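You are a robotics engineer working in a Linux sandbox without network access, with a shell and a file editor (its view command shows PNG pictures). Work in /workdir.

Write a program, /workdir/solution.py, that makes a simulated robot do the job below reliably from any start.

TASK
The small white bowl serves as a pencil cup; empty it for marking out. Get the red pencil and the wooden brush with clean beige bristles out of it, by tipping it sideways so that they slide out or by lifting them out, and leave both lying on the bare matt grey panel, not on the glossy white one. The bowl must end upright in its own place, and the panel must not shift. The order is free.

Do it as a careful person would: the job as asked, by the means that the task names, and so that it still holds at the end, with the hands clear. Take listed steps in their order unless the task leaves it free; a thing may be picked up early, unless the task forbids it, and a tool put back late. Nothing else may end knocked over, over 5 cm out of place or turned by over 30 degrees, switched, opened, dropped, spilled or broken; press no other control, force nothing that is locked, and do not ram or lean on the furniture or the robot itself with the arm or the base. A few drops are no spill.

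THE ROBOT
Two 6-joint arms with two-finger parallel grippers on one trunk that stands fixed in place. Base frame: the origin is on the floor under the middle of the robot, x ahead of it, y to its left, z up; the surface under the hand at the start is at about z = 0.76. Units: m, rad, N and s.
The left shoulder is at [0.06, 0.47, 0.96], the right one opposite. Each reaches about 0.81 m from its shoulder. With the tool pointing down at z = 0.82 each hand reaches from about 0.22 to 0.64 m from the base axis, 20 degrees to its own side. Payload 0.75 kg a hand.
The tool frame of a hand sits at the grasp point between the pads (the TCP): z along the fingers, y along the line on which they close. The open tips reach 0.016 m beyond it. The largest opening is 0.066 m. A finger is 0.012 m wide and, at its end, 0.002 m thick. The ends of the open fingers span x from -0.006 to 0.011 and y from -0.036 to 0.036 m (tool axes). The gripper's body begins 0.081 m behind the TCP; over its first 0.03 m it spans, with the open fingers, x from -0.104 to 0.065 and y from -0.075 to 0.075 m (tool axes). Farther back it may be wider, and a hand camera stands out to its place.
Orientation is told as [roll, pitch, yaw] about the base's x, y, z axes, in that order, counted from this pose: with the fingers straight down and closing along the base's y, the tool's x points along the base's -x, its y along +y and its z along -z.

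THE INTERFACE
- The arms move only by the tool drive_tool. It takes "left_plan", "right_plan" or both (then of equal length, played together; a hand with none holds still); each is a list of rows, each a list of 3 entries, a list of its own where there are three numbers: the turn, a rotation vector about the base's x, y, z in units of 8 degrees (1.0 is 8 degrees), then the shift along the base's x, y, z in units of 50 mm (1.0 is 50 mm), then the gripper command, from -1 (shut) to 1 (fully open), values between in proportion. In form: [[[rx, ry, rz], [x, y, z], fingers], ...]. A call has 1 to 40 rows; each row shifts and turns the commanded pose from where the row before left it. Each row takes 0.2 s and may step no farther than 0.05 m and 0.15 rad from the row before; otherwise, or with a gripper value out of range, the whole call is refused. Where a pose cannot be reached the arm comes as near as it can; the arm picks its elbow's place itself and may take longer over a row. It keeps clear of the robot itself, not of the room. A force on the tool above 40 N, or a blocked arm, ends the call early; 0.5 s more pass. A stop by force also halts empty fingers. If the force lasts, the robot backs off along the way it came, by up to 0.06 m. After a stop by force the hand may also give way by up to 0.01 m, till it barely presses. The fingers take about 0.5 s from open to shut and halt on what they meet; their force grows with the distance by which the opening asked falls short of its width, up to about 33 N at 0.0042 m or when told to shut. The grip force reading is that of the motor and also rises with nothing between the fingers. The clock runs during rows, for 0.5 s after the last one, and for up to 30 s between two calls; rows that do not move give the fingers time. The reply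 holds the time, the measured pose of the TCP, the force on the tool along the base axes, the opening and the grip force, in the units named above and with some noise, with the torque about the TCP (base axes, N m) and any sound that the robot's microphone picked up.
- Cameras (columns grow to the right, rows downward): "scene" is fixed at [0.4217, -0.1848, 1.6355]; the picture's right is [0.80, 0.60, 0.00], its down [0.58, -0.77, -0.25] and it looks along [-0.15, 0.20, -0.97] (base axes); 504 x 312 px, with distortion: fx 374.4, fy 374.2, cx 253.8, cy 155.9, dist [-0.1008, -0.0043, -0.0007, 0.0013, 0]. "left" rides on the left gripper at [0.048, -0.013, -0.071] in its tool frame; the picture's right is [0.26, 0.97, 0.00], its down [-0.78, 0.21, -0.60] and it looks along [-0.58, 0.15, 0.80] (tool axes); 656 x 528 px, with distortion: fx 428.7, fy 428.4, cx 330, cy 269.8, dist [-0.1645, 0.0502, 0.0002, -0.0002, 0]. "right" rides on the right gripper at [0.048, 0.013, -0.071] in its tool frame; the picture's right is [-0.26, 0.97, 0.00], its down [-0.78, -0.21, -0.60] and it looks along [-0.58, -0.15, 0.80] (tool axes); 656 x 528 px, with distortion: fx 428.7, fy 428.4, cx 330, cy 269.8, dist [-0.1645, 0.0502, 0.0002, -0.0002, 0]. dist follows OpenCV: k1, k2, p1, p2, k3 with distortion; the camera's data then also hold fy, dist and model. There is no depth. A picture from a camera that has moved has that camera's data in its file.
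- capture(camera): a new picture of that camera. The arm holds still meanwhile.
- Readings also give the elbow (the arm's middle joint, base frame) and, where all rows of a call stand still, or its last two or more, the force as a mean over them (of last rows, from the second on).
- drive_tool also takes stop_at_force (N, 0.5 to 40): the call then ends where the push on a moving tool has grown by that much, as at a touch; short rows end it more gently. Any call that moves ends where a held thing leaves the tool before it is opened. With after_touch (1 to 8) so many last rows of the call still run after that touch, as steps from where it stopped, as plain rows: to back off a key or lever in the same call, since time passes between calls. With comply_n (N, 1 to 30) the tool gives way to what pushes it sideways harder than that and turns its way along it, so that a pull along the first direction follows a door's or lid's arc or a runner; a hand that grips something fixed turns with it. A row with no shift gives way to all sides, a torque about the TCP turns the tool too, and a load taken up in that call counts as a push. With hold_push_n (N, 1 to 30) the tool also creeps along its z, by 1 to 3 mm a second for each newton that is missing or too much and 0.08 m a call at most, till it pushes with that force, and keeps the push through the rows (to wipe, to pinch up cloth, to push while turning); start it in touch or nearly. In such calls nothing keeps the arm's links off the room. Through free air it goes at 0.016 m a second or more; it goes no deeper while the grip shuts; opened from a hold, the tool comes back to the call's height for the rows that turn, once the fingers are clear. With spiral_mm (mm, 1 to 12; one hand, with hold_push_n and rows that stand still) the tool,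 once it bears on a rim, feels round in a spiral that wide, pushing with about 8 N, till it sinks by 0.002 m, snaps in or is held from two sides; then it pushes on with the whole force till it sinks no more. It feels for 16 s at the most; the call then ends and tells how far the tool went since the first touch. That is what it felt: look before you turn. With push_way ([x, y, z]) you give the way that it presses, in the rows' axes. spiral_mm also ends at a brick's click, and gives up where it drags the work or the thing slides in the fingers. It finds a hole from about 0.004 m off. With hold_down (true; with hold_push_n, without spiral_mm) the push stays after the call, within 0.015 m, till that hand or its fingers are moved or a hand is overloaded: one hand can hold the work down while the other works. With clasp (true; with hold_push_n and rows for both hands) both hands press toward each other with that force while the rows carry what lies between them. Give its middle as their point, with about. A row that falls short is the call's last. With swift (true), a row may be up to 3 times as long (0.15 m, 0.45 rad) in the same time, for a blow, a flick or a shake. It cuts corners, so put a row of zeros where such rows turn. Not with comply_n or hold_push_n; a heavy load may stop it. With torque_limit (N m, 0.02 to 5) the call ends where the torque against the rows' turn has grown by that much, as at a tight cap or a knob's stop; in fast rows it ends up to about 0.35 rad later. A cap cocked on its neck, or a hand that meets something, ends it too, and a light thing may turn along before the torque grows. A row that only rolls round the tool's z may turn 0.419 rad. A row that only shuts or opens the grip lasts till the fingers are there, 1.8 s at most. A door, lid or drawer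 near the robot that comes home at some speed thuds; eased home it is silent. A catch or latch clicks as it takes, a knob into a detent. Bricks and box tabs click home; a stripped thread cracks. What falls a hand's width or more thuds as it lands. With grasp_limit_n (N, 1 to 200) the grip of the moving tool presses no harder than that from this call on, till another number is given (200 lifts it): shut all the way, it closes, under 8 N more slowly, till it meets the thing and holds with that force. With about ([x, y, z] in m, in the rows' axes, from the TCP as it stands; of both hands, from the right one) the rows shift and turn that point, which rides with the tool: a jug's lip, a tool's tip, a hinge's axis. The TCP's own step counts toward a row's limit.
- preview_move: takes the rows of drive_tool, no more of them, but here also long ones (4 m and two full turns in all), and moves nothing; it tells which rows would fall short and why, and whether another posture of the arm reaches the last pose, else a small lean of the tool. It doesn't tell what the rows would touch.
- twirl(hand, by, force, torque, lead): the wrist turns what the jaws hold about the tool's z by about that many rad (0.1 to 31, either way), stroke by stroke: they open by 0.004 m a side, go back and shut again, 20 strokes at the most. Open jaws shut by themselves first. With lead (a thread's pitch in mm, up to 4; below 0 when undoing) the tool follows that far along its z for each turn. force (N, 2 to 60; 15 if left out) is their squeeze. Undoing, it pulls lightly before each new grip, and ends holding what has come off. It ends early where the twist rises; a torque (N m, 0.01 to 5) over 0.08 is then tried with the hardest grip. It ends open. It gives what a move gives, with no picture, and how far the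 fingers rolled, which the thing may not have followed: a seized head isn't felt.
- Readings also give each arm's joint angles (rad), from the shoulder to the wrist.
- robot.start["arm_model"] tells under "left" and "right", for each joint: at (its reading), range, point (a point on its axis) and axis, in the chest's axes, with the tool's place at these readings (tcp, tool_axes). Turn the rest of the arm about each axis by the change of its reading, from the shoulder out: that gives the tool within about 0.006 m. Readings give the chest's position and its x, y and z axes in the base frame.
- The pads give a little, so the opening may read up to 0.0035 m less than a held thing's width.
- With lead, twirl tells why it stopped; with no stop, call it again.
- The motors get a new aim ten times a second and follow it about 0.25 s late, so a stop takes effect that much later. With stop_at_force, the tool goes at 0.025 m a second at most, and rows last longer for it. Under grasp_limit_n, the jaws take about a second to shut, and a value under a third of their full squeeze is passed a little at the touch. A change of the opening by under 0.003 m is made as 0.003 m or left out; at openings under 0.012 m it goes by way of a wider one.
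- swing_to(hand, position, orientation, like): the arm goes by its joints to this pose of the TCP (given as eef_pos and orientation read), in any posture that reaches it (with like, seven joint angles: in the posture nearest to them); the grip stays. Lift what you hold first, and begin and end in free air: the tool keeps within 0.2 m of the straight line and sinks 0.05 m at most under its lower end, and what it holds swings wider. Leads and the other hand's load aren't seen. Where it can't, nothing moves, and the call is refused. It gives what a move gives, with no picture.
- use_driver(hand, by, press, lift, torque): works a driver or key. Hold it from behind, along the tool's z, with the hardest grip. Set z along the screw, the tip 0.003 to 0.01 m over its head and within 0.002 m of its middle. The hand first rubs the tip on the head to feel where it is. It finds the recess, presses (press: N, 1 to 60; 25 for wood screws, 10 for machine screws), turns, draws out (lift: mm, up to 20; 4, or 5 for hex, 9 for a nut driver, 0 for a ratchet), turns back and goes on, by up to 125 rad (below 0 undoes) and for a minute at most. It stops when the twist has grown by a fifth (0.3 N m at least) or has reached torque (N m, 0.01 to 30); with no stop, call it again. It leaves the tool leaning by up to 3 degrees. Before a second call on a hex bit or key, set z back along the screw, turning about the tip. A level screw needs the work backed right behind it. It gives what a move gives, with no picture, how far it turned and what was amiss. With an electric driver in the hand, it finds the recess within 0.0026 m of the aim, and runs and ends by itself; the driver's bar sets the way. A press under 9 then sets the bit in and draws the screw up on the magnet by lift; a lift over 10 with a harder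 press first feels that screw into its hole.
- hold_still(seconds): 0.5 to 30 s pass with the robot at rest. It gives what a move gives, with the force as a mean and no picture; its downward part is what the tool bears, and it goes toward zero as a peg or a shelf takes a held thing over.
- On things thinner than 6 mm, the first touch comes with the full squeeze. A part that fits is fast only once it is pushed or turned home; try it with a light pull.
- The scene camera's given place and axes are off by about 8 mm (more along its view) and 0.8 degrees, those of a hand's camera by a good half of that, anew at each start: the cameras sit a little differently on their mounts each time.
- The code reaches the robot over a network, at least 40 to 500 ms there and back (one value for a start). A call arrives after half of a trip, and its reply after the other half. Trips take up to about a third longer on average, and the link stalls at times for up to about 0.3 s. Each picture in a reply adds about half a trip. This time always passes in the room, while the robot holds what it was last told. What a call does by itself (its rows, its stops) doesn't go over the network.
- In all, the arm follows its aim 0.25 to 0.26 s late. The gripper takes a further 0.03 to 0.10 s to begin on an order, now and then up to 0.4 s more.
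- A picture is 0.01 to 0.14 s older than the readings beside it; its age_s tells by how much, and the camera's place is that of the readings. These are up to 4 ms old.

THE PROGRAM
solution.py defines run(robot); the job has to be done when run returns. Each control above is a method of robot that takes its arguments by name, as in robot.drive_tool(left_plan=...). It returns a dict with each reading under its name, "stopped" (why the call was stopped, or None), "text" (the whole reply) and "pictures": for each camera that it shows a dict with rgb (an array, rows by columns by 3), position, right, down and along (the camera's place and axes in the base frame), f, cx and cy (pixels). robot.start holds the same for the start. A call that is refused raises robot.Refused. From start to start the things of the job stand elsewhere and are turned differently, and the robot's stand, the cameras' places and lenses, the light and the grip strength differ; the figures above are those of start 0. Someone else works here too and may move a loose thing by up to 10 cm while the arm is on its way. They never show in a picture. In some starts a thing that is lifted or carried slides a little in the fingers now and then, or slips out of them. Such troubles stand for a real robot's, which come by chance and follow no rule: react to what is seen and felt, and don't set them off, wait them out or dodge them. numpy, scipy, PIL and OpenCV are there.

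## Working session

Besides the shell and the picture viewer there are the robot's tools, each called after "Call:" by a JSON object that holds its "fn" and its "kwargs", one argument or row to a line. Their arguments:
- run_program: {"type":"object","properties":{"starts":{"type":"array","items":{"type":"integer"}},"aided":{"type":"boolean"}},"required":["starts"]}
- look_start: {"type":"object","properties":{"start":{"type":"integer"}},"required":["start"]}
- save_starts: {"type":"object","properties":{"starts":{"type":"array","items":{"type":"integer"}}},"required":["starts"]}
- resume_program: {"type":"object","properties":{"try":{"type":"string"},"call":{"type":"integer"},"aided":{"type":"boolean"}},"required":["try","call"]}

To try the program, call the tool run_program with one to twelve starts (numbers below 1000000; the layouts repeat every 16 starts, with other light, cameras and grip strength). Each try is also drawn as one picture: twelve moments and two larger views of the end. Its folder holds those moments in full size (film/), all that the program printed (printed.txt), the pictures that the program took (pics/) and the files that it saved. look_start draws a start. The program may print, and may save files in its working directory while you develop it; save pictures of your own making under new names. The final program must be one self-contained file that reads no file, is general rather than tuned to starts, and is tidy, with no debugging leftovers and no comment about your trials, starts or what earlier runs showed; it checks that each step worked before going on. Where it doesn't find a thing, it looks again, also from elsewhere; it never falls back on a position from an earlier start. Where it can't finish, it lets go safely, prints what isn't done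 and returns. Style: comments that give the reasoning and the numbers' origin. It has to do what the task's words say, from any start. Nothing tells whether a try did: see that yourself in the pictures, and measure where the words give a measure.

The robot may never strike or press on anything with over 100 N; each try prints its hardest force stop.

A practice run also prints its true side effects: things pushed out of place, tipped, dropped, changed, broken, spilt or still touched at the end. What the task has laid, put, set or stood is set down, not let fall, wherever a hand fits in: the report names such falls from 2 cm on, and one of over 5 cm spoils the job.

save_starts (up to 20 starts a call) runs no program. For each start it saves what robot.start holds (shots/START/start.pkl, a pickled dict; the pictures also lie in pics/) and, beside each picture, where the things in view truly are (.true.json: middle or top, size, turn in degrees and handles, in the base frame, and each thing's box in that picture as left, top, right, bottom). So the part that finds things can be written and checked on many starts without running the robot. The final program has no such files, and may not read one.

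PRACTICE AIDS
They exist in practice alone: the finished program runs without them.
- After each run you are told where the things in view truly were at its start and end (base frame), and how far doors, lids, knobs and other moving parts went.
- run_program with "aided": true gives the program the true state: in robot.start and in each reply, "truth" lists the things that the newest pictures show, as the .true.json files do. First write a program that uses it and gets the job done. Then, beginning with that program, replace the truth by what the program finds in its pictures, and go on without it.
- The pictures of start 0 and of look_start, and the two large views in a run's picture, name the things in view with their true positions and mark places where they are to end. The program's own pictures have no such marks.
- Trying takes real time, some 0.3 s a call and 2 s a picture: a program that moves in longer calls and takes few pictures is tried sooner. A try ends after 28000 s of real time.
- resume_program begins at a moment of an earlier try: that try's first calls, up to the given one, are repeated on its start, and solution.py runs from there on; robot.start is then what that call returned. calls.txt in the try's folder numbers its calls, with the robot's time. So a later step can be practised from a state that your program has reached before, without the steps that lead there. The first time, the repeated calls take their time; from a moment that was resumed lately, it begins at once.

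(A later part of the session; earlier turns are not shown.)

Call:
{"fn": "run_program", "kwargs": {
  "starts": [56,57,58,59,60,61,62,63,64,65,66,67]
}}

```text
start 56: the program ran to its end; ended at 131 s after 88 calls; force stops 0; side effects: none; picture: runs/021_start56/film.png
truly, at the start (base frame, m): pencil middle [0.435, 0.149, 0.81], turned -90.0 degrees; bare panel top [0.352, -0.099, 0.768], turned 150.0 degrees; paint brush middle [0.46, 0.149, 0.809], turned -93.0 degrees; bare panel middle [0.352, -0.099, 0.764], turned 152.0 degrees; small bowl middle [0.45, 0.11, 0.786], turned -90.0 degrees; unpainted slat middle [0.58, 0.35, 0.764], turned -89.0 degrees; unpainted slat middle [0.586, 0.398, 0.764], turned -90.0 degrees; unpainted slat middle [0.58, 0.446, 0.764], turned -87.0 degrees; painted board middle [0.655, -0.064, 0.764], turned -91.0 degrees; red-streaked slat middle [0.682, -0.072, 0.772], turned -92.0 degrees; pink-and-green slat middle [0.682, -0.038, 0.772], turned -90.0 degrees; blue-dabbed slat middle [0.681, -0.105, 0.772], turned -91.0 degrees; red-tipped slat middle [0.677, -0.132, 0.772], turned -92.0 degrees; unpainted slat middle [0.586, 0.494, 0.764], turned -90.0 degrees; red-blotched slat middle [0.682, -0.009, 0.772], turned -88.0 degrees; paper sheet middle [0.65, -0.25, 0.76], its own corners [[0.502, -0.145, 0.76], [0.502, -0.355, 0.761], [0.798, -0.355, 0.761], [0.799, -0.145, 0.76]], 100% lying open
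truly, at the end (base frame, m): pencil middle [0.309, -0.075, 0.772], turned -107.0 degrees; bare panel top [0.352, -0.099, 0.768], turned 150.0 degrees; paint brush middle [0.38, -0.117, 0.772], turned -134.0 degrees; veined round pebble middle [0.491, -0.54, 0.767], turned 66.0 degrees; small long pebble middle [0.5, -0.528, 0.766], turned -166.0 degrees; round pebble middle [0.5, -0.556, 0.769], turned -29.0 degrees; chipped pebble middle [0.506, -0.54, 0.768], turned 111.0 degrees; small veined angular pebble middle [0.515, -0.53, 0.767], turned 22.0 degrees; speckled round pebble middle [0.5, -0.573, 0.767], turned -142.0 degrees; small veined round pebble middle [0.499, -0.587, 0.767], turned -80.0 degrees; large angular pebble middle [0.529, -0.541, 0.771], turned -136.0 degrees; veined angular pebble middle [0.519, -0.564, 0.767], turned 40.0 degrees; speckled long pebble middle [0.512, -0.579, 0.766], turned 34.0 degrees; speckled round pebble middle [0.5, -0.605, 0.767], turned 147.0 degrees; speckled round pebble middle [0.515, -0.594, 0.77], turned -163.0 degrees; round pebble middle [0.495, -0.624, 0.77], turned 125.0 degrees
Setback: the left arm stopped: stopped in row 18 (left hand): the held thing left the tool; the commanded pose is now the measured one
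The pencil and the brush lie on the grey panel.

start 57: the program ran to its end; ended at 98 s after 63 calls; force stops 0; side effects: none; picture: runs/021_start57/film.png
truly, at the start (base frame, m): pencil middle [0.435, 0.149, 0.81], turned -90.0 degrees; bare panel top [0.353, -0.082, 0.768], turned -1.0 degrees; paint brush middle [0.46, 0.149, 0.809], turned -93.0 degrees; bare panel middle [0.353, -0.082, 0.764], turned 1.0 degrees; unpainted slat middle [0.58, 0.35, 0.764], turned -89.0 degrees; unpainted slat middle [0.586, 0.398, 0.764], turned -90.0 degrees; unpainted slat middle [0.58, 0.446, 0.764], turned -87.0 degrees; small bowl middle [0.45, 0.11, 0.786], turned -90.0 degrees; unpainted slat middle [0.586, 0.494, 0.764], turned -90.0 degrees; unpainted slat middle [0.58, 0.542, 0.764], turned -91.0 degrees; lid middle [0.78, 0.25, 0.806], turned -90.0 degrees; black paint pot middle [0.78, 0.25, 0.784], turned -90.0 degrees; painted board middle [0.655, -0.064, 0.764], turned -91.0 degrees; lid middle [0.78, 0.16, 0.806], turned -90.0 degrees; red paint pot middle [0.78, 0.16, 0.784], turned -90.0 degrees; pink-and-green slat middle [0.682, -0.038, 0.772], turned -90.0 degrees
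truly, at the end (base frame, m): pencil middle [0.318, -0.084, 0.772], turned -68.0 degrees; bare panel top [0.353, -0.082, 0.768], turned -1.0 degrees; paint brush middle [0.378, -0.086, 0.772], turned -67.0 degrees; veined round pebble middle [0.491, -0.54, 0.767], turned 66.0 degrees; small long pebble middle [0.5, -0.528, 0.766], turned -166.0 degrees; round pebble middle [0.5, -0.556, 0.769], turned -29.0 degrees; chipped pebble middle [0.506, -0.54, 0.768], turned 111.0 degrees; small veined angular pebble middle [0.515, -0.53, 0.767], turned 22.0 degrees; speckled round pebble middle [0.5, -0.573, 0.767], turned -142.0 degrees; small veined round pebble middle [0.499, -0.587, 0.767], turned -80.0 degrees; large angular pebble middle [0.529, -0.541, 0.771], turned -136.0 degrees; veined angular pebble middle [0.519, -0.564, 0.767], turned 40.0 degrees; speckled long pebble middle [0.512, -0.579, 0.766], turned 34.0 degrees; speckled round pebble middle [0.5, -0.605, 0.767], turned 147.0 degrees; speckled round pebble middle [0.515, -0.594, 0.77], turned -163.0 degrees; round pebble middle [0.495, -0.624, 0.77], turned 125.0 degrees
The pencil and the brush lie on the grey panel.

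start 58: the program ran to its end; ended at 114 s after 65 calls; force stops 0; side effects: none; picture: runs/021_start58/film.png
truly, at the start (base frame, m): pencil middle [0.435, 0.099, 0.81], turned -90.0 degrees; bare panel top [0.429, -0.172, 0.768], turned -158.0 degrees; paint brush middle [0.46, 0.099, 0.809], turned -93.0 degrees; small bowl middle [0.45, 0.06, 0.786], turned -90.0 degrees; bare panel middle [0.429, -0.172, 0.764], turned -156.0 degrees; unpainted slat middle [0.58, 0.3, 0.764], turned -89.0 degrees; unpainted slat middle [0.586, 0.348, 0.764], turned -90.0 degrees; unpainted slat middle [0.58, 0.396, 0.764], turned -87.0 degrees; unpainted slat middle [0.586, 0.444, 0.764], turned -90.0 degrees; red-blotched slat middle [0.682, -0.059, 0.772], turned -88.0 degrees; lid middle [0.78, 0.2, 0.806], turned -90.0 degrees; lid middle [0.78, 0.11, 0.806], turned -90.0 degrees; pink-and-green slat middle [0.682, -0.089, 0.772], turned -90.0 degrees; painted board middle [0.655, -0.114, 0.764], turned -91.0 degrees; unpainted slat middle [0.58, 0.492, 0.764], turned -91.0 degrees; black paint pot middle [0.78, 0.2, 0.784], turned -90.0 degrees
truly, at the end (base frame, m): pencil middle [0.455, -0.168, 0.772], turned -86.0 degrees; bare panel top [0.429, -0.172, 0.768], turned -158.0 degrees; paint brush middle [0.395, -0.191, 0.772], turned -81.0 degrees; veined round pebble middle [0.491, -0.59, 0.767], turned 66.0 degrees; chipped pebble middle [0.506, -0.59, 0.768], turned 111.0 degrees; round pebble middle [0.5, -0.606, 0.769], turned -29.0 degrees; small veined angular pebble middle [0.515, -0.58, 0.767], turned 22.0 degrees; glue brush middle [0.54, -0.463, 0.764], turned 38.0 degrees; speckled round pebble middle [0.499, -0.623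, 0.767], turned -142.0 degrees; large angular pebble middle [0.529, -0.591, 0.771], turned -136.0 degrees; veined angular pebble middle [0.518, -0.614, 0.767], turned 40.0 degrees; small veined round pebble middle [0.499, -0.637, 0.767], turned -80.0 degrees; speckled long pebble middle [0.512, -0.629, 0.766], turned 34.0 degrees; long pebble middle [0.552, -0.58, 0.767], turned 14.0 degrees; speckled round pebble middle [0.515, -0.644, 0.77], turned -163.0 degrees; angular pebble middle [0.537, -0.615, 0.769], turned -60.0 degrees
The pencil and the brush lie on the grey panel.

start 59: the program ran to its end; ended at 114 s after 63 calls; force stops 0; side effects: none; picture: runs/021_start59/film.png
truly, at the start (base frame, m): pencil middle [0.435, 0.049, 0.81], turned -90.0 degrees; bare panel top [0.418, -0.232, 0.768], turned -72.0 degrees; paint brush middle [0.46, 0.049, 0.809], turned -93.0 degrees; bare panel middle [0.418, -0.232, 0.764], turned -70.0 degrees; small bowl middle [0.45, 0.01, 0.786], turned -90.0 degrees; painted board middle [0.655, -0.164, 0.764], turned -91.0 degrees; unpainted slat middle [0.58, 0.25, 0.764], turned -89.0 degrees; red-tipped slat middle [0.677, -0.232, 0.772], turned -92.0 degrees; blue-dabbed slat middle [0.681, -0.205, 0.772], turned -91.0 degrees; red-streaked slat middle [0.682, -0.172, 0.772], turned -92.0 degrees; pink-and-green slat middle [0.682, -0.139, 0.772], turned -90.0 degrees; paper sheet middle [0.65, -0.35, 0.76], its own corners [[0.501, -0.245, 0.76], [0.501, -0.455, 0.761], [0.798, -0.455, 0.761], [0.798, -0.245, 0.76]], 100% lying open; red-blotched slat middle [0.682, -0.109, 0.772], turned -88.0 degrees; glued panel middle [0.657, -0.343, 0.764], turned -88.0 degrees; unpainted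 slat middle [0.586, 0.298, 0.764], turned -90.0 degrees; unpainted slat middle [0.58, 0.346, 0.764], turned -87.0 degrees
truly, at the end (base frame, m): pencil middle [0.403, -0.198, 0.772], turned -139.0 degrees; bare panel top [0.418, -0.232, 0.768], turned -72.0 degrees; paint brush middle [0.426, -0.24, 0.772], turned -141.0 degrees; glue brush middle [0.54, -0.513, 0.764], turned 38.0 degrees; veined round pebble middle [0.491, -0.64, 0.767], turned 66.0 degrees; chipped pebble middle [0.506, -0.64, 0.768], turned 111.0 degrees; small veined angular pebble middle [0.515, -0.63, 0.767], turned 22.0 degrees; unpainted slat middle [0.58, 0.442, 0.764], turned -91.0 degrees; round pebble middle [0.5, -0.656, 0.769], turned -29.0 degrees; bare panel middle [0.418, -0.232, 0.764], turned -70.0 degrees; large angular pebble middle [0.529, -0.641, 0.771], turned -136.0 degrees; speckled round pebble middle [0.499, -0.673, 0.767], turned -142.0 degrees; unpainted slat middle [0.586, 0.394, 0.764], turned -90.0 degrees; veined angular pebble middle [0.518, -0.664, 0.767], turned 40.0 degrees; small veined round pebble middle [0.499, -0.687, 0.767], turned -80.0 degrees; unpainted slat middle [0.58, 0.346, 0.764], turned -87.0 degrees
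The pencil and the brush lie on the grey panel.

start 60: the program ran to its end; ended at 97 s after 63 calls; force stops 0; side effects: none; picture: runs/021_start60/film.png
truly, at the start (base frame, m): pencil middle [0.435, 0.099, 0.81], turned -90.0 degrees; bare panel top [0.389, -0.119, 0.768], turned -6.0 degrees; paint brush middle [0.46, 0.099, 0.809], turned -93.0 degrees; bare panel middle [0.389, -0.119, 0.764], turned -4.0 degrees; small bowl middle [0.45, 0.06, 0.786], turned -90.0 degrees; unpainted slat middle [0.58, 0.3, 0.764], turned -89.0 degrees; painted board middle [0.655, -0.114, 0.764], turned -91.0 degrees; red-tipped slat middle [0.677, -0.182, 0.772], turned -92.0 degrees; blue-dabbed slat middle [0.681, -0.155, 0.772], turned -91.0 degrees; red-streaked slat middle [0.682, -0.122, 0.772], turned -92.0 degrees; unpainted slat middle [0.586, 0.348, 0.764], turned -90.0 degrees; pink-and-green slat middle [0.682, -0.089, 0.772], turned -90.0 degrees; red-blotched slat middle [0.682, -0.059, 0.772], turned -88.0 degrees; paper sheet middle [0.65, -0.3, 0.76], its own corners [[0.501, -0.195, 0.76], [0.501, -0.405, 0.761], [0.798, -0.405, 0.761], [0.798, -0.195, 0.76]], 100% lying open; glued panel middle [0.657, -0.293, 0.764], turned -88.0 degrees; unpainted slat middle [0.58, 0.396, 0.764], turned -87.0 degrees
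truly, at the end (base frame, m): pencil middle [0.364, -0.117, 0.772], turned -69.0 degrees; bare panel top [0.389, -0.119, 0.768], turned -6.0 degrees; paint brush middle [0.412, -0.122, 0.772], turned -69.0 degrees; veined round pebble middle [0.491, -0.59, 0.767], turned 66.0 degrees; chipped pebble middle [0.506, -0.59, 0.768], turned 111.0 degrees; round pebble middle [0.5, -0.606, 0.769], turned -29.0 degrees; small veined angular pebble middle [0.515, -0.58, 0.767], turned 22.0 degrees; glue brush middle [0.54, -0.463, 0.764], turned 38.0 degrees; speckled round pebble middle [0.499, -0.623, 0.767], turned -142.0 degrees; large angular pebble middle [0.529, -0.591, 0.771], turned -136.0 degrees; veined angular pebble middle [0.518, -0.614, 0.767], turned 40.0 degrees; small veined round pebble middle [0.499, -0.637, 0.767], turned -80.0 degrees; speckled long pebble middle [0.512, -0.629, 0.766], turned 34.0 degrees; speckled round pebble middle [0.5, -0.655, 0.767], turned 147.0 degrees; long pebble middle [0.552, -0.58, 0.767], turned 14.0 degrees; speckled round pebble middle [0.515, -0.644, 0.77], turned -163.0 degrees
The pencil and the brush lie on the grey panel.

start 61: the program ran to its end; ended at 107 s after 63 calls; force stops 0; side effects: none; picture: runs/021_start61/film.png
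truly, at the start (base frame, m): pencil middle [0.435, 0.049, 0.81], turned -90.0 degrees; bare panel top [0.393, -0.167, 0.768], turned 72.0 degrees; paint brush middle [0.46, 0.049, 0.809], turned -93.0 degrees; bare panel middle [0.393, -0.167, 0.764], turned 74.0 degrees; small bowl middle [0.45, 0.01, 0.786], turned -90.0 degrees; painted board middle [0.655, -0.164, 0.764], turned -91.0 degrees; unpainted slat middle [0.58, 0.25, 0.764], turned -89.0 degrees; red-tipped slat middle [0.677, -0.232, 0.772], turned -92.0 degrees; blue-dabbed slat middle [0.681, -0.205, 0.772], turned -91.0 degrees; red-streaked slat middle [0.682, -0.172, 0.772], turned -92.0 degrees; pink-and-green slat middle [0.682, -0.139, 0.772], turned -90.0 degrees; red-blotched slat middle [0.682, -0.109, 0.772], turned -88.0 degrees; unpainted slat middle [0.586, 0.298, 0.764], turned -90.0 degrees; paper sheet middle [0.65, -0.35, 0.76], its own corners [[0.501, -0.245, 0.76], [0.501, -0.455, 0.761], [0.798, -0.455, 0.761], [0.798, -0.245, 0.76]], 100% lying open; glued panel middle [0.657, -0.343, 0.764], turned -88.0 degrees; unpainted slat middle [0.58, 0.346, 0.764], turned -87.0 degrees
truly, at the end (base frame, m): pencil middle [0.404, -0.144, 0.772], turned -176.0 degrees; bare panel top [0.393, -0.167, 0.768], turned 72.0 degrees; paint brush middle [0.393, -0.192, 0.772], turned -173.0 degrees; glue brush middle [0.54, -0.513, 0.764], turned 38.0 degrees; veined round pebble middle [0.491, -0.64, 0.767], turned 66.0 degrees; chipped pebble middle [0.506, -0.64, 0.768], turned 111.0 degrees; small veined angular pebble middle [0.515, -0.63, 0.767], turned 22.0 degrees; unpainted slat middle [0.58, 0.442, 0.764], turned -91.0 degrees; round pebble middle [0.5, -0.656, 0.769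], turned -29.0 degrees; large angular pebble middle [0.529, -0.641, 0.771], turned -136.0 degrees; unpainted slat middle [0.586, 0.394, 0.764], turned -90.0 degrees; speckled round pebble middle [0.499, -0.673, 0.767], turned -142.0 degrees; veined angular pebble middle [0.518, -0.664, 0.767], turned 40.0 degrees; unpainted slat middle [0.58, 0.346, 0.764], turned -87.0 degrees; long pebble middle [0.552, -0.63, 0.767], turned 14.0 degrees; angular pebble middle [0.537, -0.665, 0.769], turned -60.0 degrees
The pencil and the brush lie on the grey panel.

start 62: the program ran to its end; ended at 93 s after 63 calls; force stops 0; side effects: none; picture: runs/021_start62/film.png
truly, at the start (base frame, m): pencil middle [0.435, 0.049, 0.81], turned -90.0 degrees; bare panel top [0.412, -0.176, 0.768], turned 10.0 degrees; paint brush middle [0.46, 0.049, 0.809], turned -93.0 degrees; bare panel middle [0.412, -0.176, 0.764], turned 12.0 degrees; small bowl middle [0.45, 0.01, 0.786], turned -90.0 degrees; painted board middle [0.655, -0.164, 0.764], turned -91.0 degrees; red-tipped slat middle [0.677, -0.232, 0.772], turned -92.0 degrees; blue-dabbed slat middle [0.681, -0.205, 0.772], turned -91.0 degrees; red-streaked slat middle [0.682, -0.172, 0.772], turned -92.0 degrees; unpainted slat middle [0.58, 0.25, 0.764], turned -89.0 degrees; pink-and-green slat middle [0.682, -0.139, 0.772], turned -90.0 degrees; red-blotched slat middle [0.682, -0.109, 0.772], turned -88.0 degrees; paper sheet middle [0.65, -0.35, 0.76], its own corners [[0.501, -0.245, 0.76], [0.501, -0.455, 0.761], [0.798, -0.455, 0.761], [0.798, -0.245, 0.76]], 100% lying open; glued panel middle [0.657, -0.343, 0.764], turned -88.0 degrees; unpainted slat middle [0.586, 0.298, 0.764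], turned -90.0 degrees; unpainted slat middle [0.58, 0.346, 0.764], turned -87.0 degrees
truly, at the end (base frame, m): pencil middle [0.383, -0.178, 0.772], turned -97.0 degrees; bare panel top [0.412, -0.176, 0.768], turned 10.0 degrees; paint brush middle [0.436, -0.167, 0.772], turned -92.0 degrees; glue brush middle [0.54, -0.513, 0.764], turned 38.0 degrees; veined round pebble middle [0.491, -0.64, 0.767], turned 66.0 degrees; chipped pebble middle [0.506, -0.64, 0.768], turned 111.0 degrees; small veined angular pebble middle [0.515, -0.63, 0.767], turned 22.0 degrees; round pebble middle [0.5, -0.656, 0.769], turned -29.0 degrees; unpainted slat middle [0.58, 0.442, 0.764], turned -91.0 degrees; large angular pebble middle [0.529, -0.641, 0.771], turned -136.0 degrees; speckled round pebble middle [0.499, -0.673, 0.767], turned -142.0 degrees; unpainted slat middle [0.586, 0.394, 0.764], turned -90.0 degrees; veined angular pebble middle [0.518, -0.664, 0.767], turned 40.0 degrees; long pebble middle [0.552, -0.63, 0.767], turned 14.0 degrees; speckled long pebble middle [0.512, -0.679, 0.766], turned 34.0 degrees; unpainted slat middle [0.58, 0.346, 0.764], turned -87.0 degrees
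The pencil and the brush lie on the grey panel.

start 63: the program ran to its end; ended at 120 s after 64 calls; force stops 0; side effects: none; picture: runs/021_start63/film.png
truly, at the start (base frame, m): pencil middle [0.435, 0.149, 0.81], turned -90.0 degrees; bare panel top [0.415, -0.138, 0.768], turned 33.0 degrees; paint brush middle [0.46, 0.149, 0.809], turned -93.0 degrees; small bowl middle [0.45, 0.11, 0.786], turned -90.0 degrees; unpainted slat middle [0.58, 0.35, 0.764], turned -89.0 degrees; bare panel middle [0.415, -0.138, 0.764], turned 35.0 degrees; unpainted slat middle [0.586, 0.398, 0.764], turned -90.0 degrees; unpainted slat middle [0.58, 0.446, 0.764], turned -87.0 degrees; unpainted slat middle [0.586, 0.494, 0.764], turned -90.0 degrees; unpainted slat middle [0.58, 0.542, 0.764], turned -91.0 degrees; lid middle [0.78, 0.25, 0.806], turned -90.0 degrees; black paint pot middle [0.78, 0.25, 0.784], turned -90.0 degrees; lid middle [0.78, 0.16, 0.806], turned -90.0 degrees
truly, at the end (base frame, m): pencil middle [0.437, -0.119, 0.772], turned -75.0 degrees; bare panel top [0.415, -0.138, 0.768], turned 33.0 degrees; paint brush middle [0.396, -0.153, 0.772], turned -69.0 degrees; veined round pebble middle [0.491, -0.54, 0.767], turned 66.0 degrees; small long pebble middle [0.5, -0.528, 0.766], turned -166.0 degrees; round pebble middle [0.5, -0.556, 0.769], turned -29.0 degrees; chipped pebble middle [0.506, -0.54, 0.768], turned 111.0 degrees; small veined angular pebble middle [0.515, -0.53, 0.767], turned 22.0 degrees; speckled round pebble middle [0.5, -0.573, 0.767], turned -142.0 degrees; small veined round pebble middle [0.499, -0.587, 0.767], turned -80.0 degrees; large angular pebble middle [0.529, -0.541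, 0.771], turned -136.0 degrees; veined angular pebble middle [0.519, -0.564, 0.767], turned 40.0 degrees; speckled long pebble middle [0.512, -0.579, 0.766], turned 34.0 degrees; speckled round pebble middle [0.5, -0.605, 0.767], turned 147.0 degrees; speckled round pebble middle [0.515, -0.594, 0.77], turned -163.0 degrees; round pebble middle [0.495, -0.624, 0.77], turned 125.0 degrees
The pencil and the brush lie on the grey panel.

start 64: the program ran to its end; ended at 157 s after 94 calls; force stops 0; side effects: none; picture: runs/021_start64/film.png
truly, at the start (base frame, m): pencil middle [0.435, 0.149, 0.81], turned -90.0 degrees; bare panel top [0.348, -0.121, 0.768], turned -72.0 degrees; paint brush middle [0.46, 0.149, 0.809], turned -93.0 degrees; bare panel middle [0.348, -0.121, 0.764], turned -70.0 degrees; unpainted slat middle [0.58, 0.35, 0.764], turned -89.0 degrees; unpainted slat middle [0.586, 0.398, 0.764], turned -90.0 degrees; small bowl middle [0.45, 0.11, 0.786], turned -90.0 degrees; unpainted slat middle [0.58, 0.446, 0.764], turned -87.0 degrees; unpainted slat middle [0.586, 0.494, 0.764], turned -90.0 degrees; unpainted slat middle [0.58, 0.542, 0.764], turned -91.0 degrees; painted board middle [0.655, -0.064, 0.764], turned -91.0 degrees; red-tipped slat middle [0.677, -0.132, 0.772], turned -92.0 degrees; blue-dabbed slat middle [0.681, -0.105, 0.772], turned -91.0 degrees; red-streaked slat middle [0.682, -0.072, 0.772], turned -92.0 degrees; pink-and-green slat middle [0.682, -0.039, 0.772], turned -90.0 degrees; paper sheet middle [0.65, -0.25, 0.76], its own corners [[0.501, -0.145, 0.76], [0.501, -0.355, 0.761], [0.798, -0.355, 0.761], [0.798, -0.145, 0.76]], 100% lying open
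truly, at the end (base frame, m): pencil middle [0.358, -0.153, 0.772], turned 180.0 degrees; bare panel top [0.348, -0.121, 0.768], turned -72.0 degrees; paint brush middle [0.335, -0.1, 0.772], turned -6.0 degrees; veined round pebble middle [0.491, -0.54, 0.767], turned 66.0 degrees; small long pebble middle [0.5, -0.528, 0.766], turned -166.0 degrees; round pebble middle [0.5, -0.556, 0.769], turned -29.0 degrees; chipped pebble middle [0.506, -0.54, 0.768], turned 111.0 degrees; small veined angular pebble middle [0.515, -0.53, 0.767], turned 22.0 degrees; speckled round pebble middle [0.499, -0.573, 0.767], turned -142.0 degrees; small veined round pebble middle [0.499, -0.587, 0.767], turned -80.0 degrees; large angular pebble middle [0.529, -0.541, 0.771], turned -136.0 degrees; veined angular pebble middle [0.518, -0.564, 0.767], turned 40.0 degrees; speckled long pebble middle [0.512, -0.579, 0.766], turned 34.0 degrees; speckled round pebble middle [0.5, -0.605, 0.767], turned 147.0 degrees; speckled round pebble middle [0.515, -0.594, 0.77], turned -163.0 degrees; round pebble middle [0.495, -0.624, 0.77], turned 125.0 degrees
The pencil and the brush lie on the grey panel.

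start 65: the program ran to its end; ended at 109 s after 63 calls; force stops 0; side effects: none; picture: runs/021_start65/film.png
truly, at the start (base frame, m): pencil middle [0.435, 0.049, 0.81], turned -90.0 degrees; bare panel top [0.393, -0.197, 0.768], turned 155.0 degrees; paint brush middle [0.46, 0.049, 0.809], turned -93.0 degrees; bare panel middle [0.393, -0.197, 0.764], turned 157.0 degrees; small bowl middle [0.45, 0.01, 0.786], turned -90.0 degrees; painted board middle [0.655, -0.164, 0.764], turned -91.0 degrees; red-tipped slat middle [0.677, -0.232, 0.772], turned -92.0 degrees; blue-dabbed slat middle [0.681, -0.205, 0.772], turned -91.0 degrees; red-streaked slat middle [0.682, -0.172, 0.772], turned -92.0 degrees; pink-and-green slat middle [0.682, -0.139, 0.772], turned -90.0 degrees; paper sheet middle [0.65, -0.35, 0.76], its own corners [[0.501, -0.245, 0.76], [0.501, -0.455, 0.761], [0.798, -0.455, 0.761], [0.798, -0.245, 0.76]], 100% lying open; red-blotched slat middle [0.682, -0.109, 0.772], turned -88.0 degrees; glued panel middle [0.657, -0.343, 0.764], turned -88.0 degrees; unpainted slat middle [0.58, 0.25, 0.764], turned -89.0 degrees; glue brush middle [0.54, -0.513, 0.764], turned 38.0 degrees; unpainted slat middle [0.586, 0.298, 0.764], turned -90.0 degrees
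truly, at the end (base frame, m): pencil middle [0.365, -0.183, 0.772], turned -133.0 degrees; bare panel top [0.393, -0.197, 0.768], turned 155.0 degrees; paint brush middle [0.417, -0.199, 0.772], turned -133.0 degrees; glue brush middle [0.54, -0.513, 0.764], turned 38.0 degrees; veined round pebble middle [0.491, -0.64, 0.767], turned 66.0 degrees; chipped pebble middle [0.506, -0.64, 0.768], turned 111.0 degrees; small veined angular pebble middle [0.515, -0.63, 0.767], turned 22.0 degrees; round pebble middle [0.5, -0.656, 0.769], turned -29.0 degrees; unpainted slat middle [0.58, 0.442, 0.764], turned -91.0 degrees; large angular pebble middle [0.529, -0.641, 0.771], turned -136.0 degrees; unpainted slat middle [0.586, 0.394, 0.764], turned -90.0 degrees; veined angular pebble middle [0.518, -0.664, 0.767], turned 40.0 degrees; bare panel middle [0.393, -0.197, 0.764], turned 157.0 degrees; long pebble middle [0.552, -0.63, 0.767], turned 14.0 degrees; unpainted slat middle [0.58, 0.346, 0.764], turned -87.0 degrees; angular pebble middle [0.546, -0.65, 0.768], turned 112.0 degrees
The pencil and the brush lie on the grey panel.

start 66: the program ran to its end; ended at 112 s after 63 calls; force stops 0; side effects: none; picture: runs/021_start66/film.png
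truly, at the start (base frame, m): pencil middle [0.485, 0.049, 0.81], turned -90.0 degrees; bare panel top [0.465, -0.208, 0.768], turned -109.0 degrees; paint brush middle [0.51, 0.049, 0.809], turned -93.0 degrees; bare panel middle [0.465, -0.208, 0.764], turned -107.0 degrees; small bowl middle [0.5, 0.01, 0.786], turned -90.0 degrees; unpainted slat middle [0.63, 0.25, 0.764], turned -89.0 degrees; painted board middle [0.705, -0.164, 0.764], turned -91.0 degrees; red-tipped slat middle [0.727, -0.232, 0.772], turned -92.0 degrees; paper sheet middle [0.7, -0.35, 0.76], its own corners [[0.551, -0.245, 0.76], [0.551, -0.455, 0.761], [0.848, -0.455, 0.761], [0.848, -0.245, 0.76]], 100% lying open; blue-dabbed slat middle [0.731, -0.205, 0.772], turned -91.0 degrees; unpainted slat middle [0.636, 0.298, 0.764], turned -90.0 degrees; glued panel middle [0.707, -0.343, 0.764], turned -88.0 degrees; red-streaked slat middle [0.732, -0.172, 0.772], turned -92.0 degrees; glue brush middle [0.59, -0.513, 0.764], turned 38.0 degrees; pink-and-green slat middle [0.732, -0.139, 0.772], turned -90.0 degrees
truly, at the end (base frame, m): pencil middle [0.47, -0.189, 0.772], turned -178.0 degrees; bare panel top [0.465, -0.208, 0.768], turned -109.0 degrees; paint brush middle [0.456, -0.249, 0.772], turned -178.0 degrees; veined round pebble middle [0.541, -0.64, 0.767], turned 66.0 degrees; glue brush middle [0.59, -0.513, 0.764], turned 38.0 degrees; chipped pebble middle [0.556, -0.64, 0.768], turned 111.0 degrees; small veined angular pebble middle [0.565, -0.63, 0.767], turned 22.0 degrees; round pebble middle [0.55, -0.656, 0.769], turned -29.0 degrees; bare panel middle [0.465, -0.208, 0.764], turned -107.0 degrees; speckled round pebble middle [0.549, -0.673, 0.767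], turned -142.0 degrees; unpainted slat middle [0.63, 0.442, 0.764], turned -91.0 degrees; large angular pebble middle [0.579, -0.641, 0.771], turned -136.0 degrees; veined angular pebble middle [0.568, -0.664, 0.767], turned 40.0 degrees; small veined round pebble middle [0.549, -0.687, 0.767], turned -80.0 degrees; unpainted slat middle [0.636, 0.394, 0.764], turned -90.0 degrees; speckled long pebble middle [0.562, -0.68, 0.766], turned 34.0 degrees
The pencil and the brush lie on the grey panel.

start 67: the program ran to its end; ended at 105 s after 63 calls; force stops 0; side effects: none; picture: runs/021_start67/film.png
truly, at the start (base frame, m): pencil middle [0.435, 0.049, 0.81], turned -90.0 degrees; bare panel top [0.321, -0.201, 0.768], turned -102.0 degrees; paint brush middle [0.46, 0.049, 0.809], turned -93.0 degrees; bare panel middle [0.321, -0.201, 0.764], turned -100.0 degrees; small bowl middle [0.45, 0.01, 0.786], turned -90.0 degrees; unpainted slat middle [0.58, 0.25, 0.764], turned -89.0 degrees; painted board middle [0.655, -0.164, 0.764], turned -91.0 degrees; red-tipped slat middle [0.677, -0.232, 0.772], turned -92.0 degrees; blue-dabbed slat middle [0.681, -0.205, 0.772], turned -91.0 degrees; red-streaked slat middle [0.682, -0.172, 0.772], turned -92.0 degrees; pink-and-green slat middle [0.682, -0.139, 0.772], turned -90.0 degrees; paper sheet middle [0.65, -0.35, 0.76], its own corners [[0.501, -0.245, 0.76], [0.501, -0.455, 0.761], [0.798, -0.455, 0.761], [0.798, -0.245, 0.76]], 100% lying open; glued panel middle [0.657, -0.343, 0.764], turned -88.0 degrees; red-blotched slat middle [0.682, -0.109, 0.772], turned -88.0 degrees; unpainted slat middle [0.586, 0.298, 0.764], turned -90.0 degrees; glue brush middle [0.54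, -0.513, 0.764], turned 38.0 degrees
truly, at the end (base frame, m): pencil middle [0.317, -0.229, 0.772], turned -170.0 degrees; bare panel top [0.321, -0.201, 0.768], turned -102.0 degrees; paint brush middle [0.33, -0.178, 0.772], turned -170.0 degrees; glue brush middle [0.54, -0.513, 0.764], turned 38.0 degrees; veined round pebble middle [0.491, -0.64, 0.767], turned 66.0 degrees; chipped pebble middle [0.506, -0.64, 0.768], turned 111.0 degrees; small veined angular pebble middle [0.515, -0.63, 0.767], turned 22.0 degrees; round pebble middle [0.5, -0.656, 0.769], turned -29.0 degrees; unpainted slat middle [0.58, 0.442, 0.764], turned -91.0 degrees; bare panel middle [0.321, -0.201, 0.764], turned -100.0 degrees; large angular pebble middle [0.529, -0.641, 0.771], turned -136.0 degrees; speckled round pebble middle [0.499, -0.673, 0.767], turned -142.0 degrees; unpainted slat middle [0.586, 0.394, 0.764], turned -90.0 degrees; veined angular pebble middle [0.518, -0.664, 0.767], turned 40.0 degrees; long pebble middle [0.552, -0.63, 0.767], turned 14.0 degrees; unpainted slat middle [0.58, 0.346, 0.764], turned -87.0 degrees
The pencil and the brush lie on the grey panel.
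```

```bash
cd /workdir; ls; ls runs | tail -20; ls runs/021_start56; cmp solution.py dev/final_v1.py && echo same; wc solution.py
```

```text
__pycache__
dev
pics
runs
shots
solution.py
src
start0
view
018_start14
018_start8
019_start1
019_start13
019_start4
019_start8
020_start1
020_start8
021_start56
021_start57
021_start58
021_start59
021_start60
021_start61
021_start62
021_start63
021_start64
021_start65
021_start66
021_start67
calls.txt
film
film.png
pics
printed.txt
solution.py
same
 1242  8130 63641 solution.py
```

```bash
cd /workdir; cat solution.py | sed -n 1,420p
```

```text
"""Lift the red pencil and the clean brush out of the bowl and lay them on the grey panel.

The scene camera says roughly where things are. A hand then measures them with its own camera,
because only that camera is fixed to the fingers. One "stick" (pencil or brush) at a time is taken,
carried and set down, and the bench is surveyed anew after each move, so a slip or a thing that
somebody has shifted merely leads to another round. The bowl itself is never gripped.
Units are m, rad and s, in the base frame.
"""
from contextlib import suppress
from copy import copy
from dataclasses import dataclass, replace
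from itertools import product

import cv2
import numpy as np
from scipy import ndimage
from scipy.optimize import least_squares, lsq_linear
from scipy.spatial import cKDTree
from scipy.spatial.transform import Rotation

UP = np.array([0.0, 0.0, 1.0])
FINGERS_DOWN = np.diag([-1.0, 1.0, -1.0])  # tool axes at orientation [0, 0, 0]

# The bench and the things' own sizes; where they stand is always taken from pictures.
TABLE_Z = 0.760
PANEL_Z = TABLE_Z + 0.008
PANEL_HALF = np.array([0.149, 0.191]) / 2
RIM_Z = TABLE_Z + 0.051
BOWL_RADIUS = 0.059
BOWL_WALL = ((0.0, 0.028, 0.046, 0.055, 0.0575), (0.004, 0.004, 0.018, 0.035, 0.049))  # radius, height

# The gripper, from the robot's description.
FULL_OPENING = 0.066
TIP_REACH = 0.016  # the tips end this far beyond the TCP
TIP_HALF_WIDTH = 0.006


class Setback(Exception):
    """A step did not work out; the job goes on from a fresh look at the bench."""


def unit(v):
    return v / np.linalg.norm(v, axis=-1, keepdims=True)


def wrap(angle, period=2 * np.pi):
    return (angle + period / 2) % period - period / 2


def turn(vector):
    """Rotation matrix of a rotation vector."""
    return cv2.Rodrigues(np.asarray(vector, float))[0]


def turn_vector(matrix):
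    return Rotation.from_matrix(matrix).as_rotvec()


def heading(yaw, rise=0.0):
    return np.array([np.cos(yaw) * np.cos(rise), np.sin(yaw) * np.cos(rise), np.sin(rise)])


def axes_along(x):
    """Axes with the given x, a level y and z pointing downward."""
    y = unit(np.cross(x, UP))
    return np.stack([x, y, np.cross(x, y)], axis=-1)


def ramp(value, low, high):
    """0 at low, 1 at high, and in proportion between."""
    return np.clip((value - low) / (high - low), 0.0, 1.0)


@dataclass(frozen=True)
class Kind:
    """The pencil or the brush. Places along it count from its middle toward its blunt end."""
    name: str
    length: float
    thickness: float
    gripped: float  # the most that shut fingers read on it; the pads give a little
    widths: tuple  # places along it, and its widths there
    paint: tuple   # where its long one-coloured part begins and ends

    def width(self, place):
        return np.interp(place, *self.widths)


PENCIL = Kind("pencil", length=0.172, thickness=0.0075, gripped=0.007,
              widths=((-0.086, -0.070), (0.002, 0.008)), paint=(-0.073, 0.062))
BRUSH = Kind("brush", length=0.165, thickness=0.008, gripped=0.015,
             widths=((-0.040, -0.025, 0.0, 0.060), (0.017, 0.012, 0.013, 0.019)), paint=(-0.031, 0.0825))
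KINDS = (PENCIL, BRUSH)


@dataclass(frozen=True)
class Stick:
    """Where the pencil or the brush is; axis points to its blunt end."""
    kind: Kind
    middle: np.ndarray
    axis: np.ndarray

    def at(self, place):
        return self.middle + np.multiply.outer(place, self.axis)

    def line(self, count=25):
        return self.at(np.linspace(-0.5, 0.5, count) * self.kind.length)

    def shifted(self, shift):
        return replace(self, middle=self.middle + shift)


@dataclass(frozen=True)
class Panel:
    """The grey panel's top face; yaw is the direction of its short side."""
    middle: np.ndarray
    yaw: float

    def local(self, points):
        return ((points - self.middle) @ turn(self.yaw * UP))[..., :2]

    def world(self, local):
        return self.middle + local @ turn(self.yaw * UP)[:, :2].T

    def margin(self, points):
        """How far inside the edge the points are, seen from above."""
        return (PANEL_HALF - np.abs(self.local(points))).min(axis=-1)


# ---------------------------------------------------------------------------- seeing

class Picture:
    """A picture, the camera's pose, and its colours as log ratios against the blue mat's."""

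    def __init__(self, data):
        self.lens = np.array([[data["f"], 0, data["cx"]], [0, data["fy"], data["cy"]], [0, 0, 1.0]])
        self.distortion = np.asarray(data["dist"], float)
        self.place = np.array(data["position"], float)
        self.axes = Rotation.from_matrix(np.array([data["right"], data["down"], data["along"]]).T).as_matrix()
        self.tcp = None  # set for a hand's camera

        # The offset of 6 grey levels keeps the grain of dark pixels out of the ratios.
        logs = np.log(cv2.GaussianBlur(data["rgb"].astype(np.float32), (0, 0), 0.8) + 6)
        red, green, blue = np.moveaxis(logs, -1, 0)
        warm, yellow = red - green, green - blue
        # The mat is the least red of the bright things; its colour stands for light and cast.
        bright = green > np.percentile(green, 90) - 0.7
        smooth = cv2.blur(warm, (7, 7))
        mat = bright & (smooth <= np.percentile(smooth[bright], 25))
        self.warm, self.yellow, self.light = (a - np.median(a[mat]) for a in (warm, yellow, green))

        # The robot is black, and its parts always reach in from the picture's border.
        dark = (self.light < -0.65) & (self.warm < 0.3) & (self.yellow < 0.3)
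        labels, _ = ndimage.label(np.pad(ndimage.binary_opening(dark, border_value=1), 1, constant_values=True))
        self.hidden = labels[1:-1, 1:-1] == labels[0, 0]

    def colour(self, kind):
        """How much each pixel looks like the kind's paint. Sun and shade move warm and yellow
        alike, so differences of the two hold in both. Mat, bowl and panel give up to 0.1, paint 0.35 and up."""
        if kind is PENCIL:
            return self.warm - self.yellow
        return (1.8 * self.yellow - 0.9 * self.warm) * (self.warm < 0.55)  # redder is the orange board

    def greyness(self):
        """1 on grey and white things, 0 on the mat and on coloured or dark ones."""
        return (ramp(self.warm - 0.5 * self.yellow, 0.035, 0.085) * ramp(self.light, -1.2, -0.9)
                * ramp(np.maximum(self.warm, self.yellow), 0.45, 0.35))

    def project(self, points):
        """Pixels of points; those behind or far beside the camera land outside the picture."""
        local = (points - self.place) @ self.axes
        x, y = np.moveaxis(local[..., :2] / np.maximum(local[..., 2:], 1e-6), -1, 0)
        k1, k2, p1, p2 = self.distortion[:4]
        r2 = np.minimum(x * x + y * y, 1.5)
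        gain = 1 + k1 * r2 + k2 * r2 * r2
        bent = np.stack([x * gain + 2 * p1 * x * y + p2 * (r2 + 2 * x * x),
                         y * gain + 2 * p2 * x * y + p1 * (r2 + 2 * y * y)], axis=-1)
        return np.where(r2[..., None] < 1.5, bent * np.diag(self.lens)[:2] + self.lens[:2, 2], -99.0)

    def rays(self, pixels):
        """Unit directions in which the pixels look."""
        flat = cv2.undistortPoints(np.asarray(pixels, float).reshape(-1, 1, 2), self.lens, self.distortion)[:, 0]
        return unit(np.c_[flat, np.ones(len(flat))]) @ self.axes.T

    def on_plane(self, pixels, point, normal):
        rays = self.rays(pixels)
        slope = np.minimum(rays @ normal, -0.05)  # rays that miss the plane end far away
        return self.place + rays * (((point - self.place) @ normal) / slope)[:, None]

    def sample(self, image, points, unseen=np.nan):
        """The image's values at a grid of points, and `unseen` where they are out of sight."""
        pixels = self.project(points).astype(np.float32)
        masked = np.where(self.hidden, np.nan, image).astype(np.float32)
        values = cv2.remap(masked, pixels, None, cv2.INTER_LINEAR, borderValue=np.nan)
        return np.where(np.isnan(values), np.float32(unseen), values)


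CELL = 0.002  # of the maps in which things are sought; about a pixel of the scene camera


def grid(z, near=None, reach=0.0):
    """Level grid of points round a place, or over all of the bench that the hands can reach."""
    (x0, y0), (x1, y1) = ((0.10, -0.65), (0.85, 0.65)) if near is None else (near[:2] - reach, near[:2] + reach)
    x, y = np.meshgrid(np.arange(x0, x1, CELL), np.arange(y0, y1, CELL), indexing="ij")
    return np.stack([x, y, np.full_like(x, z)], axis=-1)


def patch_contrast(grey, inside):
    """For each cell of a greyness map: how much greyer it is just inside an outline than just outside.
    `inside` holds the distance inside the outline; the bands leave 3 mm for blur and perspective."""
    inner, outer = (inside > 0.003) & (inside < 0.020), (inside < -0.003) & (inside > -0.012)
    return cv2.filter2D(grey, -1, (inner / inner.sum() - outer / outer.sum()).astype(np.float32))


def kernel_points(reach):
    steps = np.arange(-round(reach / CELL), round(reach / CELL) + 1) * CELL
    return np.stack(np.meshgrid(steps, steps, [0.0], indexing="ij"), axis=-1)[:, :, 0]


def find_bowl(picture, near=None):
    """The middle of the bowl's rim, or None. The bowl is the only round grey patch of its size."""
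    points = grid(RIM_Z, near, 0.12)
    grey = picture.sample(picture.greyness(), points, 0.5)
    score = patch_contrast(grey, BOWL_RADIUS - np.linalg.norm(kernel_points(0.075), axis=-1))
    best = np.unravel_index(score.argmax(), score.shape)
    return points[best] if score[best] > 0.55 else None


def find_panel(picture, near=None):
    """The grey panel, or None. The white panel lies on white paper, so it has no mat round it,
    and the paper is too large to fit the outline on more than two sides."""
    points = grid(PANEL_Z, None if near is None else near.middle, 0.17)
    grey = picture.sample(picture.greyness(), points, 0.5)
    yaws = np.arange(0, 180, 3) if near is None else np.degrees(near.yaw) + np.arange(-12, 13, 3)
    found, highest = None, 0.65 if near is None else 0.25  # a near look may see only a part of it
    for yaw in np.radians(yaws):
        score = patch_contrast(grey, Panel(np.zeros(3), yaw).margin(kernel_points(0.135)))
        if near is not None:
            # What the picture leaves open stays as it was.
            score -= 2.0 * np.linalg.norm(points - near.middle, axis=-1).astype(np.float32)
        best = np.unravel_index(score.argmax(), score.shape)
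        if score[best] > highest:
            found, highest = Panel(points[best], yaw), score[best]
    return found


def panel_edge_rays(picture, panel, reach):
    """Rays to the top face's edge, sought across the expected outline from the inside outward:
    the first sharp change of colour is the edge, whether the mat or the brown side follows."""
    step = 0.5 * np.linalg.norm(panel.middle - picture.place) / picture.lens[0, 0]  # half a pixel
    across = np.arange(-reach, reach, step)
    lines = []
    for axis, sign in product((0, 1), (-1, 1)):
        along = np.arange(0.008 - PANEL_HALF[1 - axis], PANEL_HALF[1 - axis] - 0.008, 0.001)
        pair = np.meshgrid(sign * (PANEL_HALF[axis] + across), along[:len(along) // 4 * 4])
        lines.append(panel.world(np.stack(pair[::1 - 2 * axis], axis=-1)))
    points = np.concatenate(lines)
    # Four neighbouring lines are averaged against the grain; chroma changes less than light does.
    change = 0.0
    for image, weight in ((picture.warm, 1.0), (picture.yellow, 0.6), (picture.light, 0.25)):
        values = picture.sample(image, points).reshape(-1, 4, len(across)).mean(axis=1)
        change = change + (weight * ndimage.gaussian_filter1d(values, 1.5, axis=1, order=1)) ** 2
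    change = np.sqrt(change)
    points = points.reshape(-1, 4, len(across), 3).mean(axis=1)
    rays = []
    for profile, line in zip(change, points):
        if np.isnan(profile).any() or profile.max() < 0.006:
            continue
        peak = np.argmax(profile > max(0.006, 0.35 * profile.max()))
        while peak + 1 < len(profile) and profile[peak + 1] > profile[peak]:
            peak += 1
        rays.append(line[peak] - picture.place)
    return unit(np.reshape(rays, (-1, 3)))


@dataclass(frozen=True)
class Sighting:
    """A long patch of paint in a picture: its centre line's two ends, laid on an assumed plane."""
    picture: Picture
    ends: np.ndarray
    whole: tuple  # for each end: is it the paint's own end, and not cut off by a finger or the border
    width: float

    def reversed(self):
        return replace(self, ends=self.ends[::-1], whole=self.whole[::-1])

    @property
    def length(self):
        return np.linalg.norm(self.ends[1] - self.ends[0])

    @property
    def axis(self):
        return unit(self.ends[1] - self.ends[0])


def sightings(picture, kind, point, normal):
    """All patches with the kind's colour and about its width, measured on the given plane."""
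    colour = np.where(picture.hidden, 0, picture.colour(kind))
    cut = ndimage.binary_dilation(picture.hidden, iterations=4, border_value=1)
    labels, _ = ndimage.label(colour > 0.17, np.ones((3, 3)))
    found = []
    for label, box in enumerate(ndimage.find_objects(labels), 1):
        patch = labels[box] == label
        if patch.sum() < 30:
            continue
        # The outline lies where the colour has fallen to half; this also sheds reflections.
        parts, _ = ndimage.label(patch & (colour[box] > 0.5 * np.percentile(colour[box][patch], 85)), np.ones((3, 3)))
        rows, columns = np.nonzero(parts == np.bincount(parts[parts > 0]).argmax())
        rows, columns = rows + box[0].start, columns + box[1].start
        if len(rows) >= 30:
            points = picture.on_plane(np.c_[columns, rows], point, normal)
            found.append(centre_line(picture, points, cut[rows, columns], normal))
    widest = max(kind.widths[1])
    return [s for s in found if s and 0.3 * widest < s.width < 1.3 * widest + 0.004]


def centre_line(picture, points, cut, normal):
    """Fits a line through the middles of a patch's slices. It leaves out those that are cut off,
    and those that bulge because something of the same colour lies behind."""
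    origin, count = np.median(points, axis=0), 20
    core = points[np.linalg.norm(points - origin, axis=1) < 0.05]
    if len(core) < 20:
        return None
    axis = np.linalg.svd(core - core.mean(axis=0), full_matrices=False)[2][0]
    side = np.cross(normal, axis)
    along, across = (points - origin) @ axis, (points - origin) @ side
    slices = ((along - along.min()) / (np.ptp(along) + 1e-9) * count).astype(int) == np.arange(count)[:, None]
    slices = slices[slices.any(axis=1)]
    if not 0.03 < np.ptp(along) < 0.25 or len(slices) < 8:
        return None
    bounds = np.array([np.percentile(across[s], (1, 99)) for s in slices])
    places, middles, widths = np.array([along[s].mean() for s in slices]), bounds.mean(axis=1), np.ptp(bounds, axis=1)
    pixel = np.linalg.norm(origin - picture.place) / picture.lens[0, 0]
    sound = ~(slices & cut).any(axis=1) & (widths < 1.3 * np.median(widths) + 2 * pixel)
    used = np.flatnonzero(sound[1:-1]) + 1
    if len(used) < 5:
        return None
    line = np.array([0.0, np.median(middles[used])])
    for _ in range(4):
        errors = np.abs(np.polyval(line, places) - middles)
        line = np.polyfit(places[used], middles[used], 1, w=1 / (errors[used] + np.median(errors[used]) + 1e-5))
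    sound &= errors < 0.002 + 1.5 * pixel
    limits = np.array([along.min(), along.max()])
    ends = origin + np.outer(limits, axis) + np.outer(np.polyval(line, limits), side)
    return Sighting(picture, ends, (sound[:2].all(), sound[-2:].all()), np.median(widths[used]))


def end_mark(sighting, kind):
    """How clearly a second patch of the colour follows beyond a metal ferrule at the sighting's end:
    the pencil's eraser, or beige bristles. Slats and the brush that is white with glue have none."""
    beyond = np.arange(0.003, 0.045 if kind is BRUSH else 0.025, 0.001)
    points = sighting.ends[1] + np.outer(beyond, sighting.axis)
    colour = sighting.picture.sample(sighting.picture.colour(kind), points[None], 0.0)[0]
    return np.minimum(colour - 0.09, colour - np.minimum.accumulate(colour)).max()


def find_stick(picture, kind, bowl, panel):
    """A first estimate of the pencil or the brush anywhere in a picture, or None. In the bowl and on
    the panel there is nothing like them but each other; elsewhere they must show in full."""
    found = []
    for z in (RIM_Z, PANEL_Z):
        for sighting in sightings(picture, kind, z * UP, UP):
            in_bowl = np.linalg.norm((np.linspace(*sighting.ends, 9) - bowl)[:, :2], axis=1).min() < BOWL_RADIUS - 0.01
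            share = sighting.length / np.ptp(kind.paint)
            marks = [end_mark(each, kind) for each in (sighting.reversed(), sighting)]
            in_full = share > 0.7 and all(sighting.whole) and (kind is PENCIL or max(marks) > 0.09)
            on_panel = panel.margin(sighting.ends.mean(axis=0)) > 0
            if in_bowl != (z == RIM_Z) or not 0.45 < share < 1.25 or not (in_bowl or on_panel or in_full):
                continue
            # Order the ends toward the blunt one; where no mark shows, that is the outer one.
            remote = np.linalg.norm(sighting.ends - (bowl if in_bowl else panel.middle), axis=1)
            order = remote if max(marks) < 0.06 else marks if kind is PENCIL else marks[::-1]
            ends = sighting.ends[np.argsort(order)]
            stick = stick_through(kind, ends)
            if in_bowl:
                # With one end in the bowl it leans on the rim, rising by 0.35 of its length.
                inside = np.linalg.norm((stick.line(2) - bowl)[:, :2], axis=1) < BOWL_RADIUS
                raised = 0.35 * share * (int(inside[0]) - int(inside[1])) * np.array(kind.paint)
                rays = ends - picture.place
                stick = stick_through(kind, ends + rays * (raised / rays[:, 2])[:, None])
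            found.append((abs(share - 1) - (in_bowl or on_panel), stick))
    return min(found, key=lambda pair: pair[0])[1] if found else None


def stick_through(kind, ends):
    axis = unit(ends[1] - ends[0])
    return Stick(kind, ends.mean(axis=0) - np.mean(kind.paint) * axis, axis)


def sight_stick(picture, guess):
    """The sighting that goes with an estimate, ordered toward the blunt end, or None."""
    kind, frame = guess.kind, axes_along(guess.axis)
    found = []
    for sighting in sightings(picture, kind, guess.middle, -frame[:, 2]):
        sighting = sighting if sighting.axis @ guess.axis > 0 else sighting.reversed()
        along, across, _ = (sighting.ends.mean(axis=0) - guess.at(np.mean(kind.paint))) @ frame
        # The scene camera and the arm's readings together are off by up to 35 mm.
        if abs(across) < 0.04 and abs(along) < 0.06 and sighting.axis @ guess.axis > 0.9:
            found.append(sighting)
    return max(found, key=lambda s: s.length, default=None)


# ---------------------------------------------------------------------------- moving

JOINTS = [0, 1, 3, 4, 5, 6]  # the third of the seven readings is a fixed joint
# A joint rests off its command by its sag under the arm's weight, and trails it by its friction
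# in the way that it last turned. At the shoulder a reversal makes 0.045 rad, or 2 cm at the hand.
SAG = np.array([0.0, 0.0275, 0.006, 0.001, 0.001, -0.001])
FRICTION = np.array([0.0025, 0.0225, 0.007, 0.003, 0.003, 0.005])


class Arm:
    """One arm with its gripper and camera.

    Poses given to and taken from it are true ones as far as is known: `error` holds the shift and
    the turn about the TCP by which the hand lies off its readings, as found from the panel.
    """

    def __init__(self, robot, side):
        self.robot, self.side = robot, side
        start = robot.start
```

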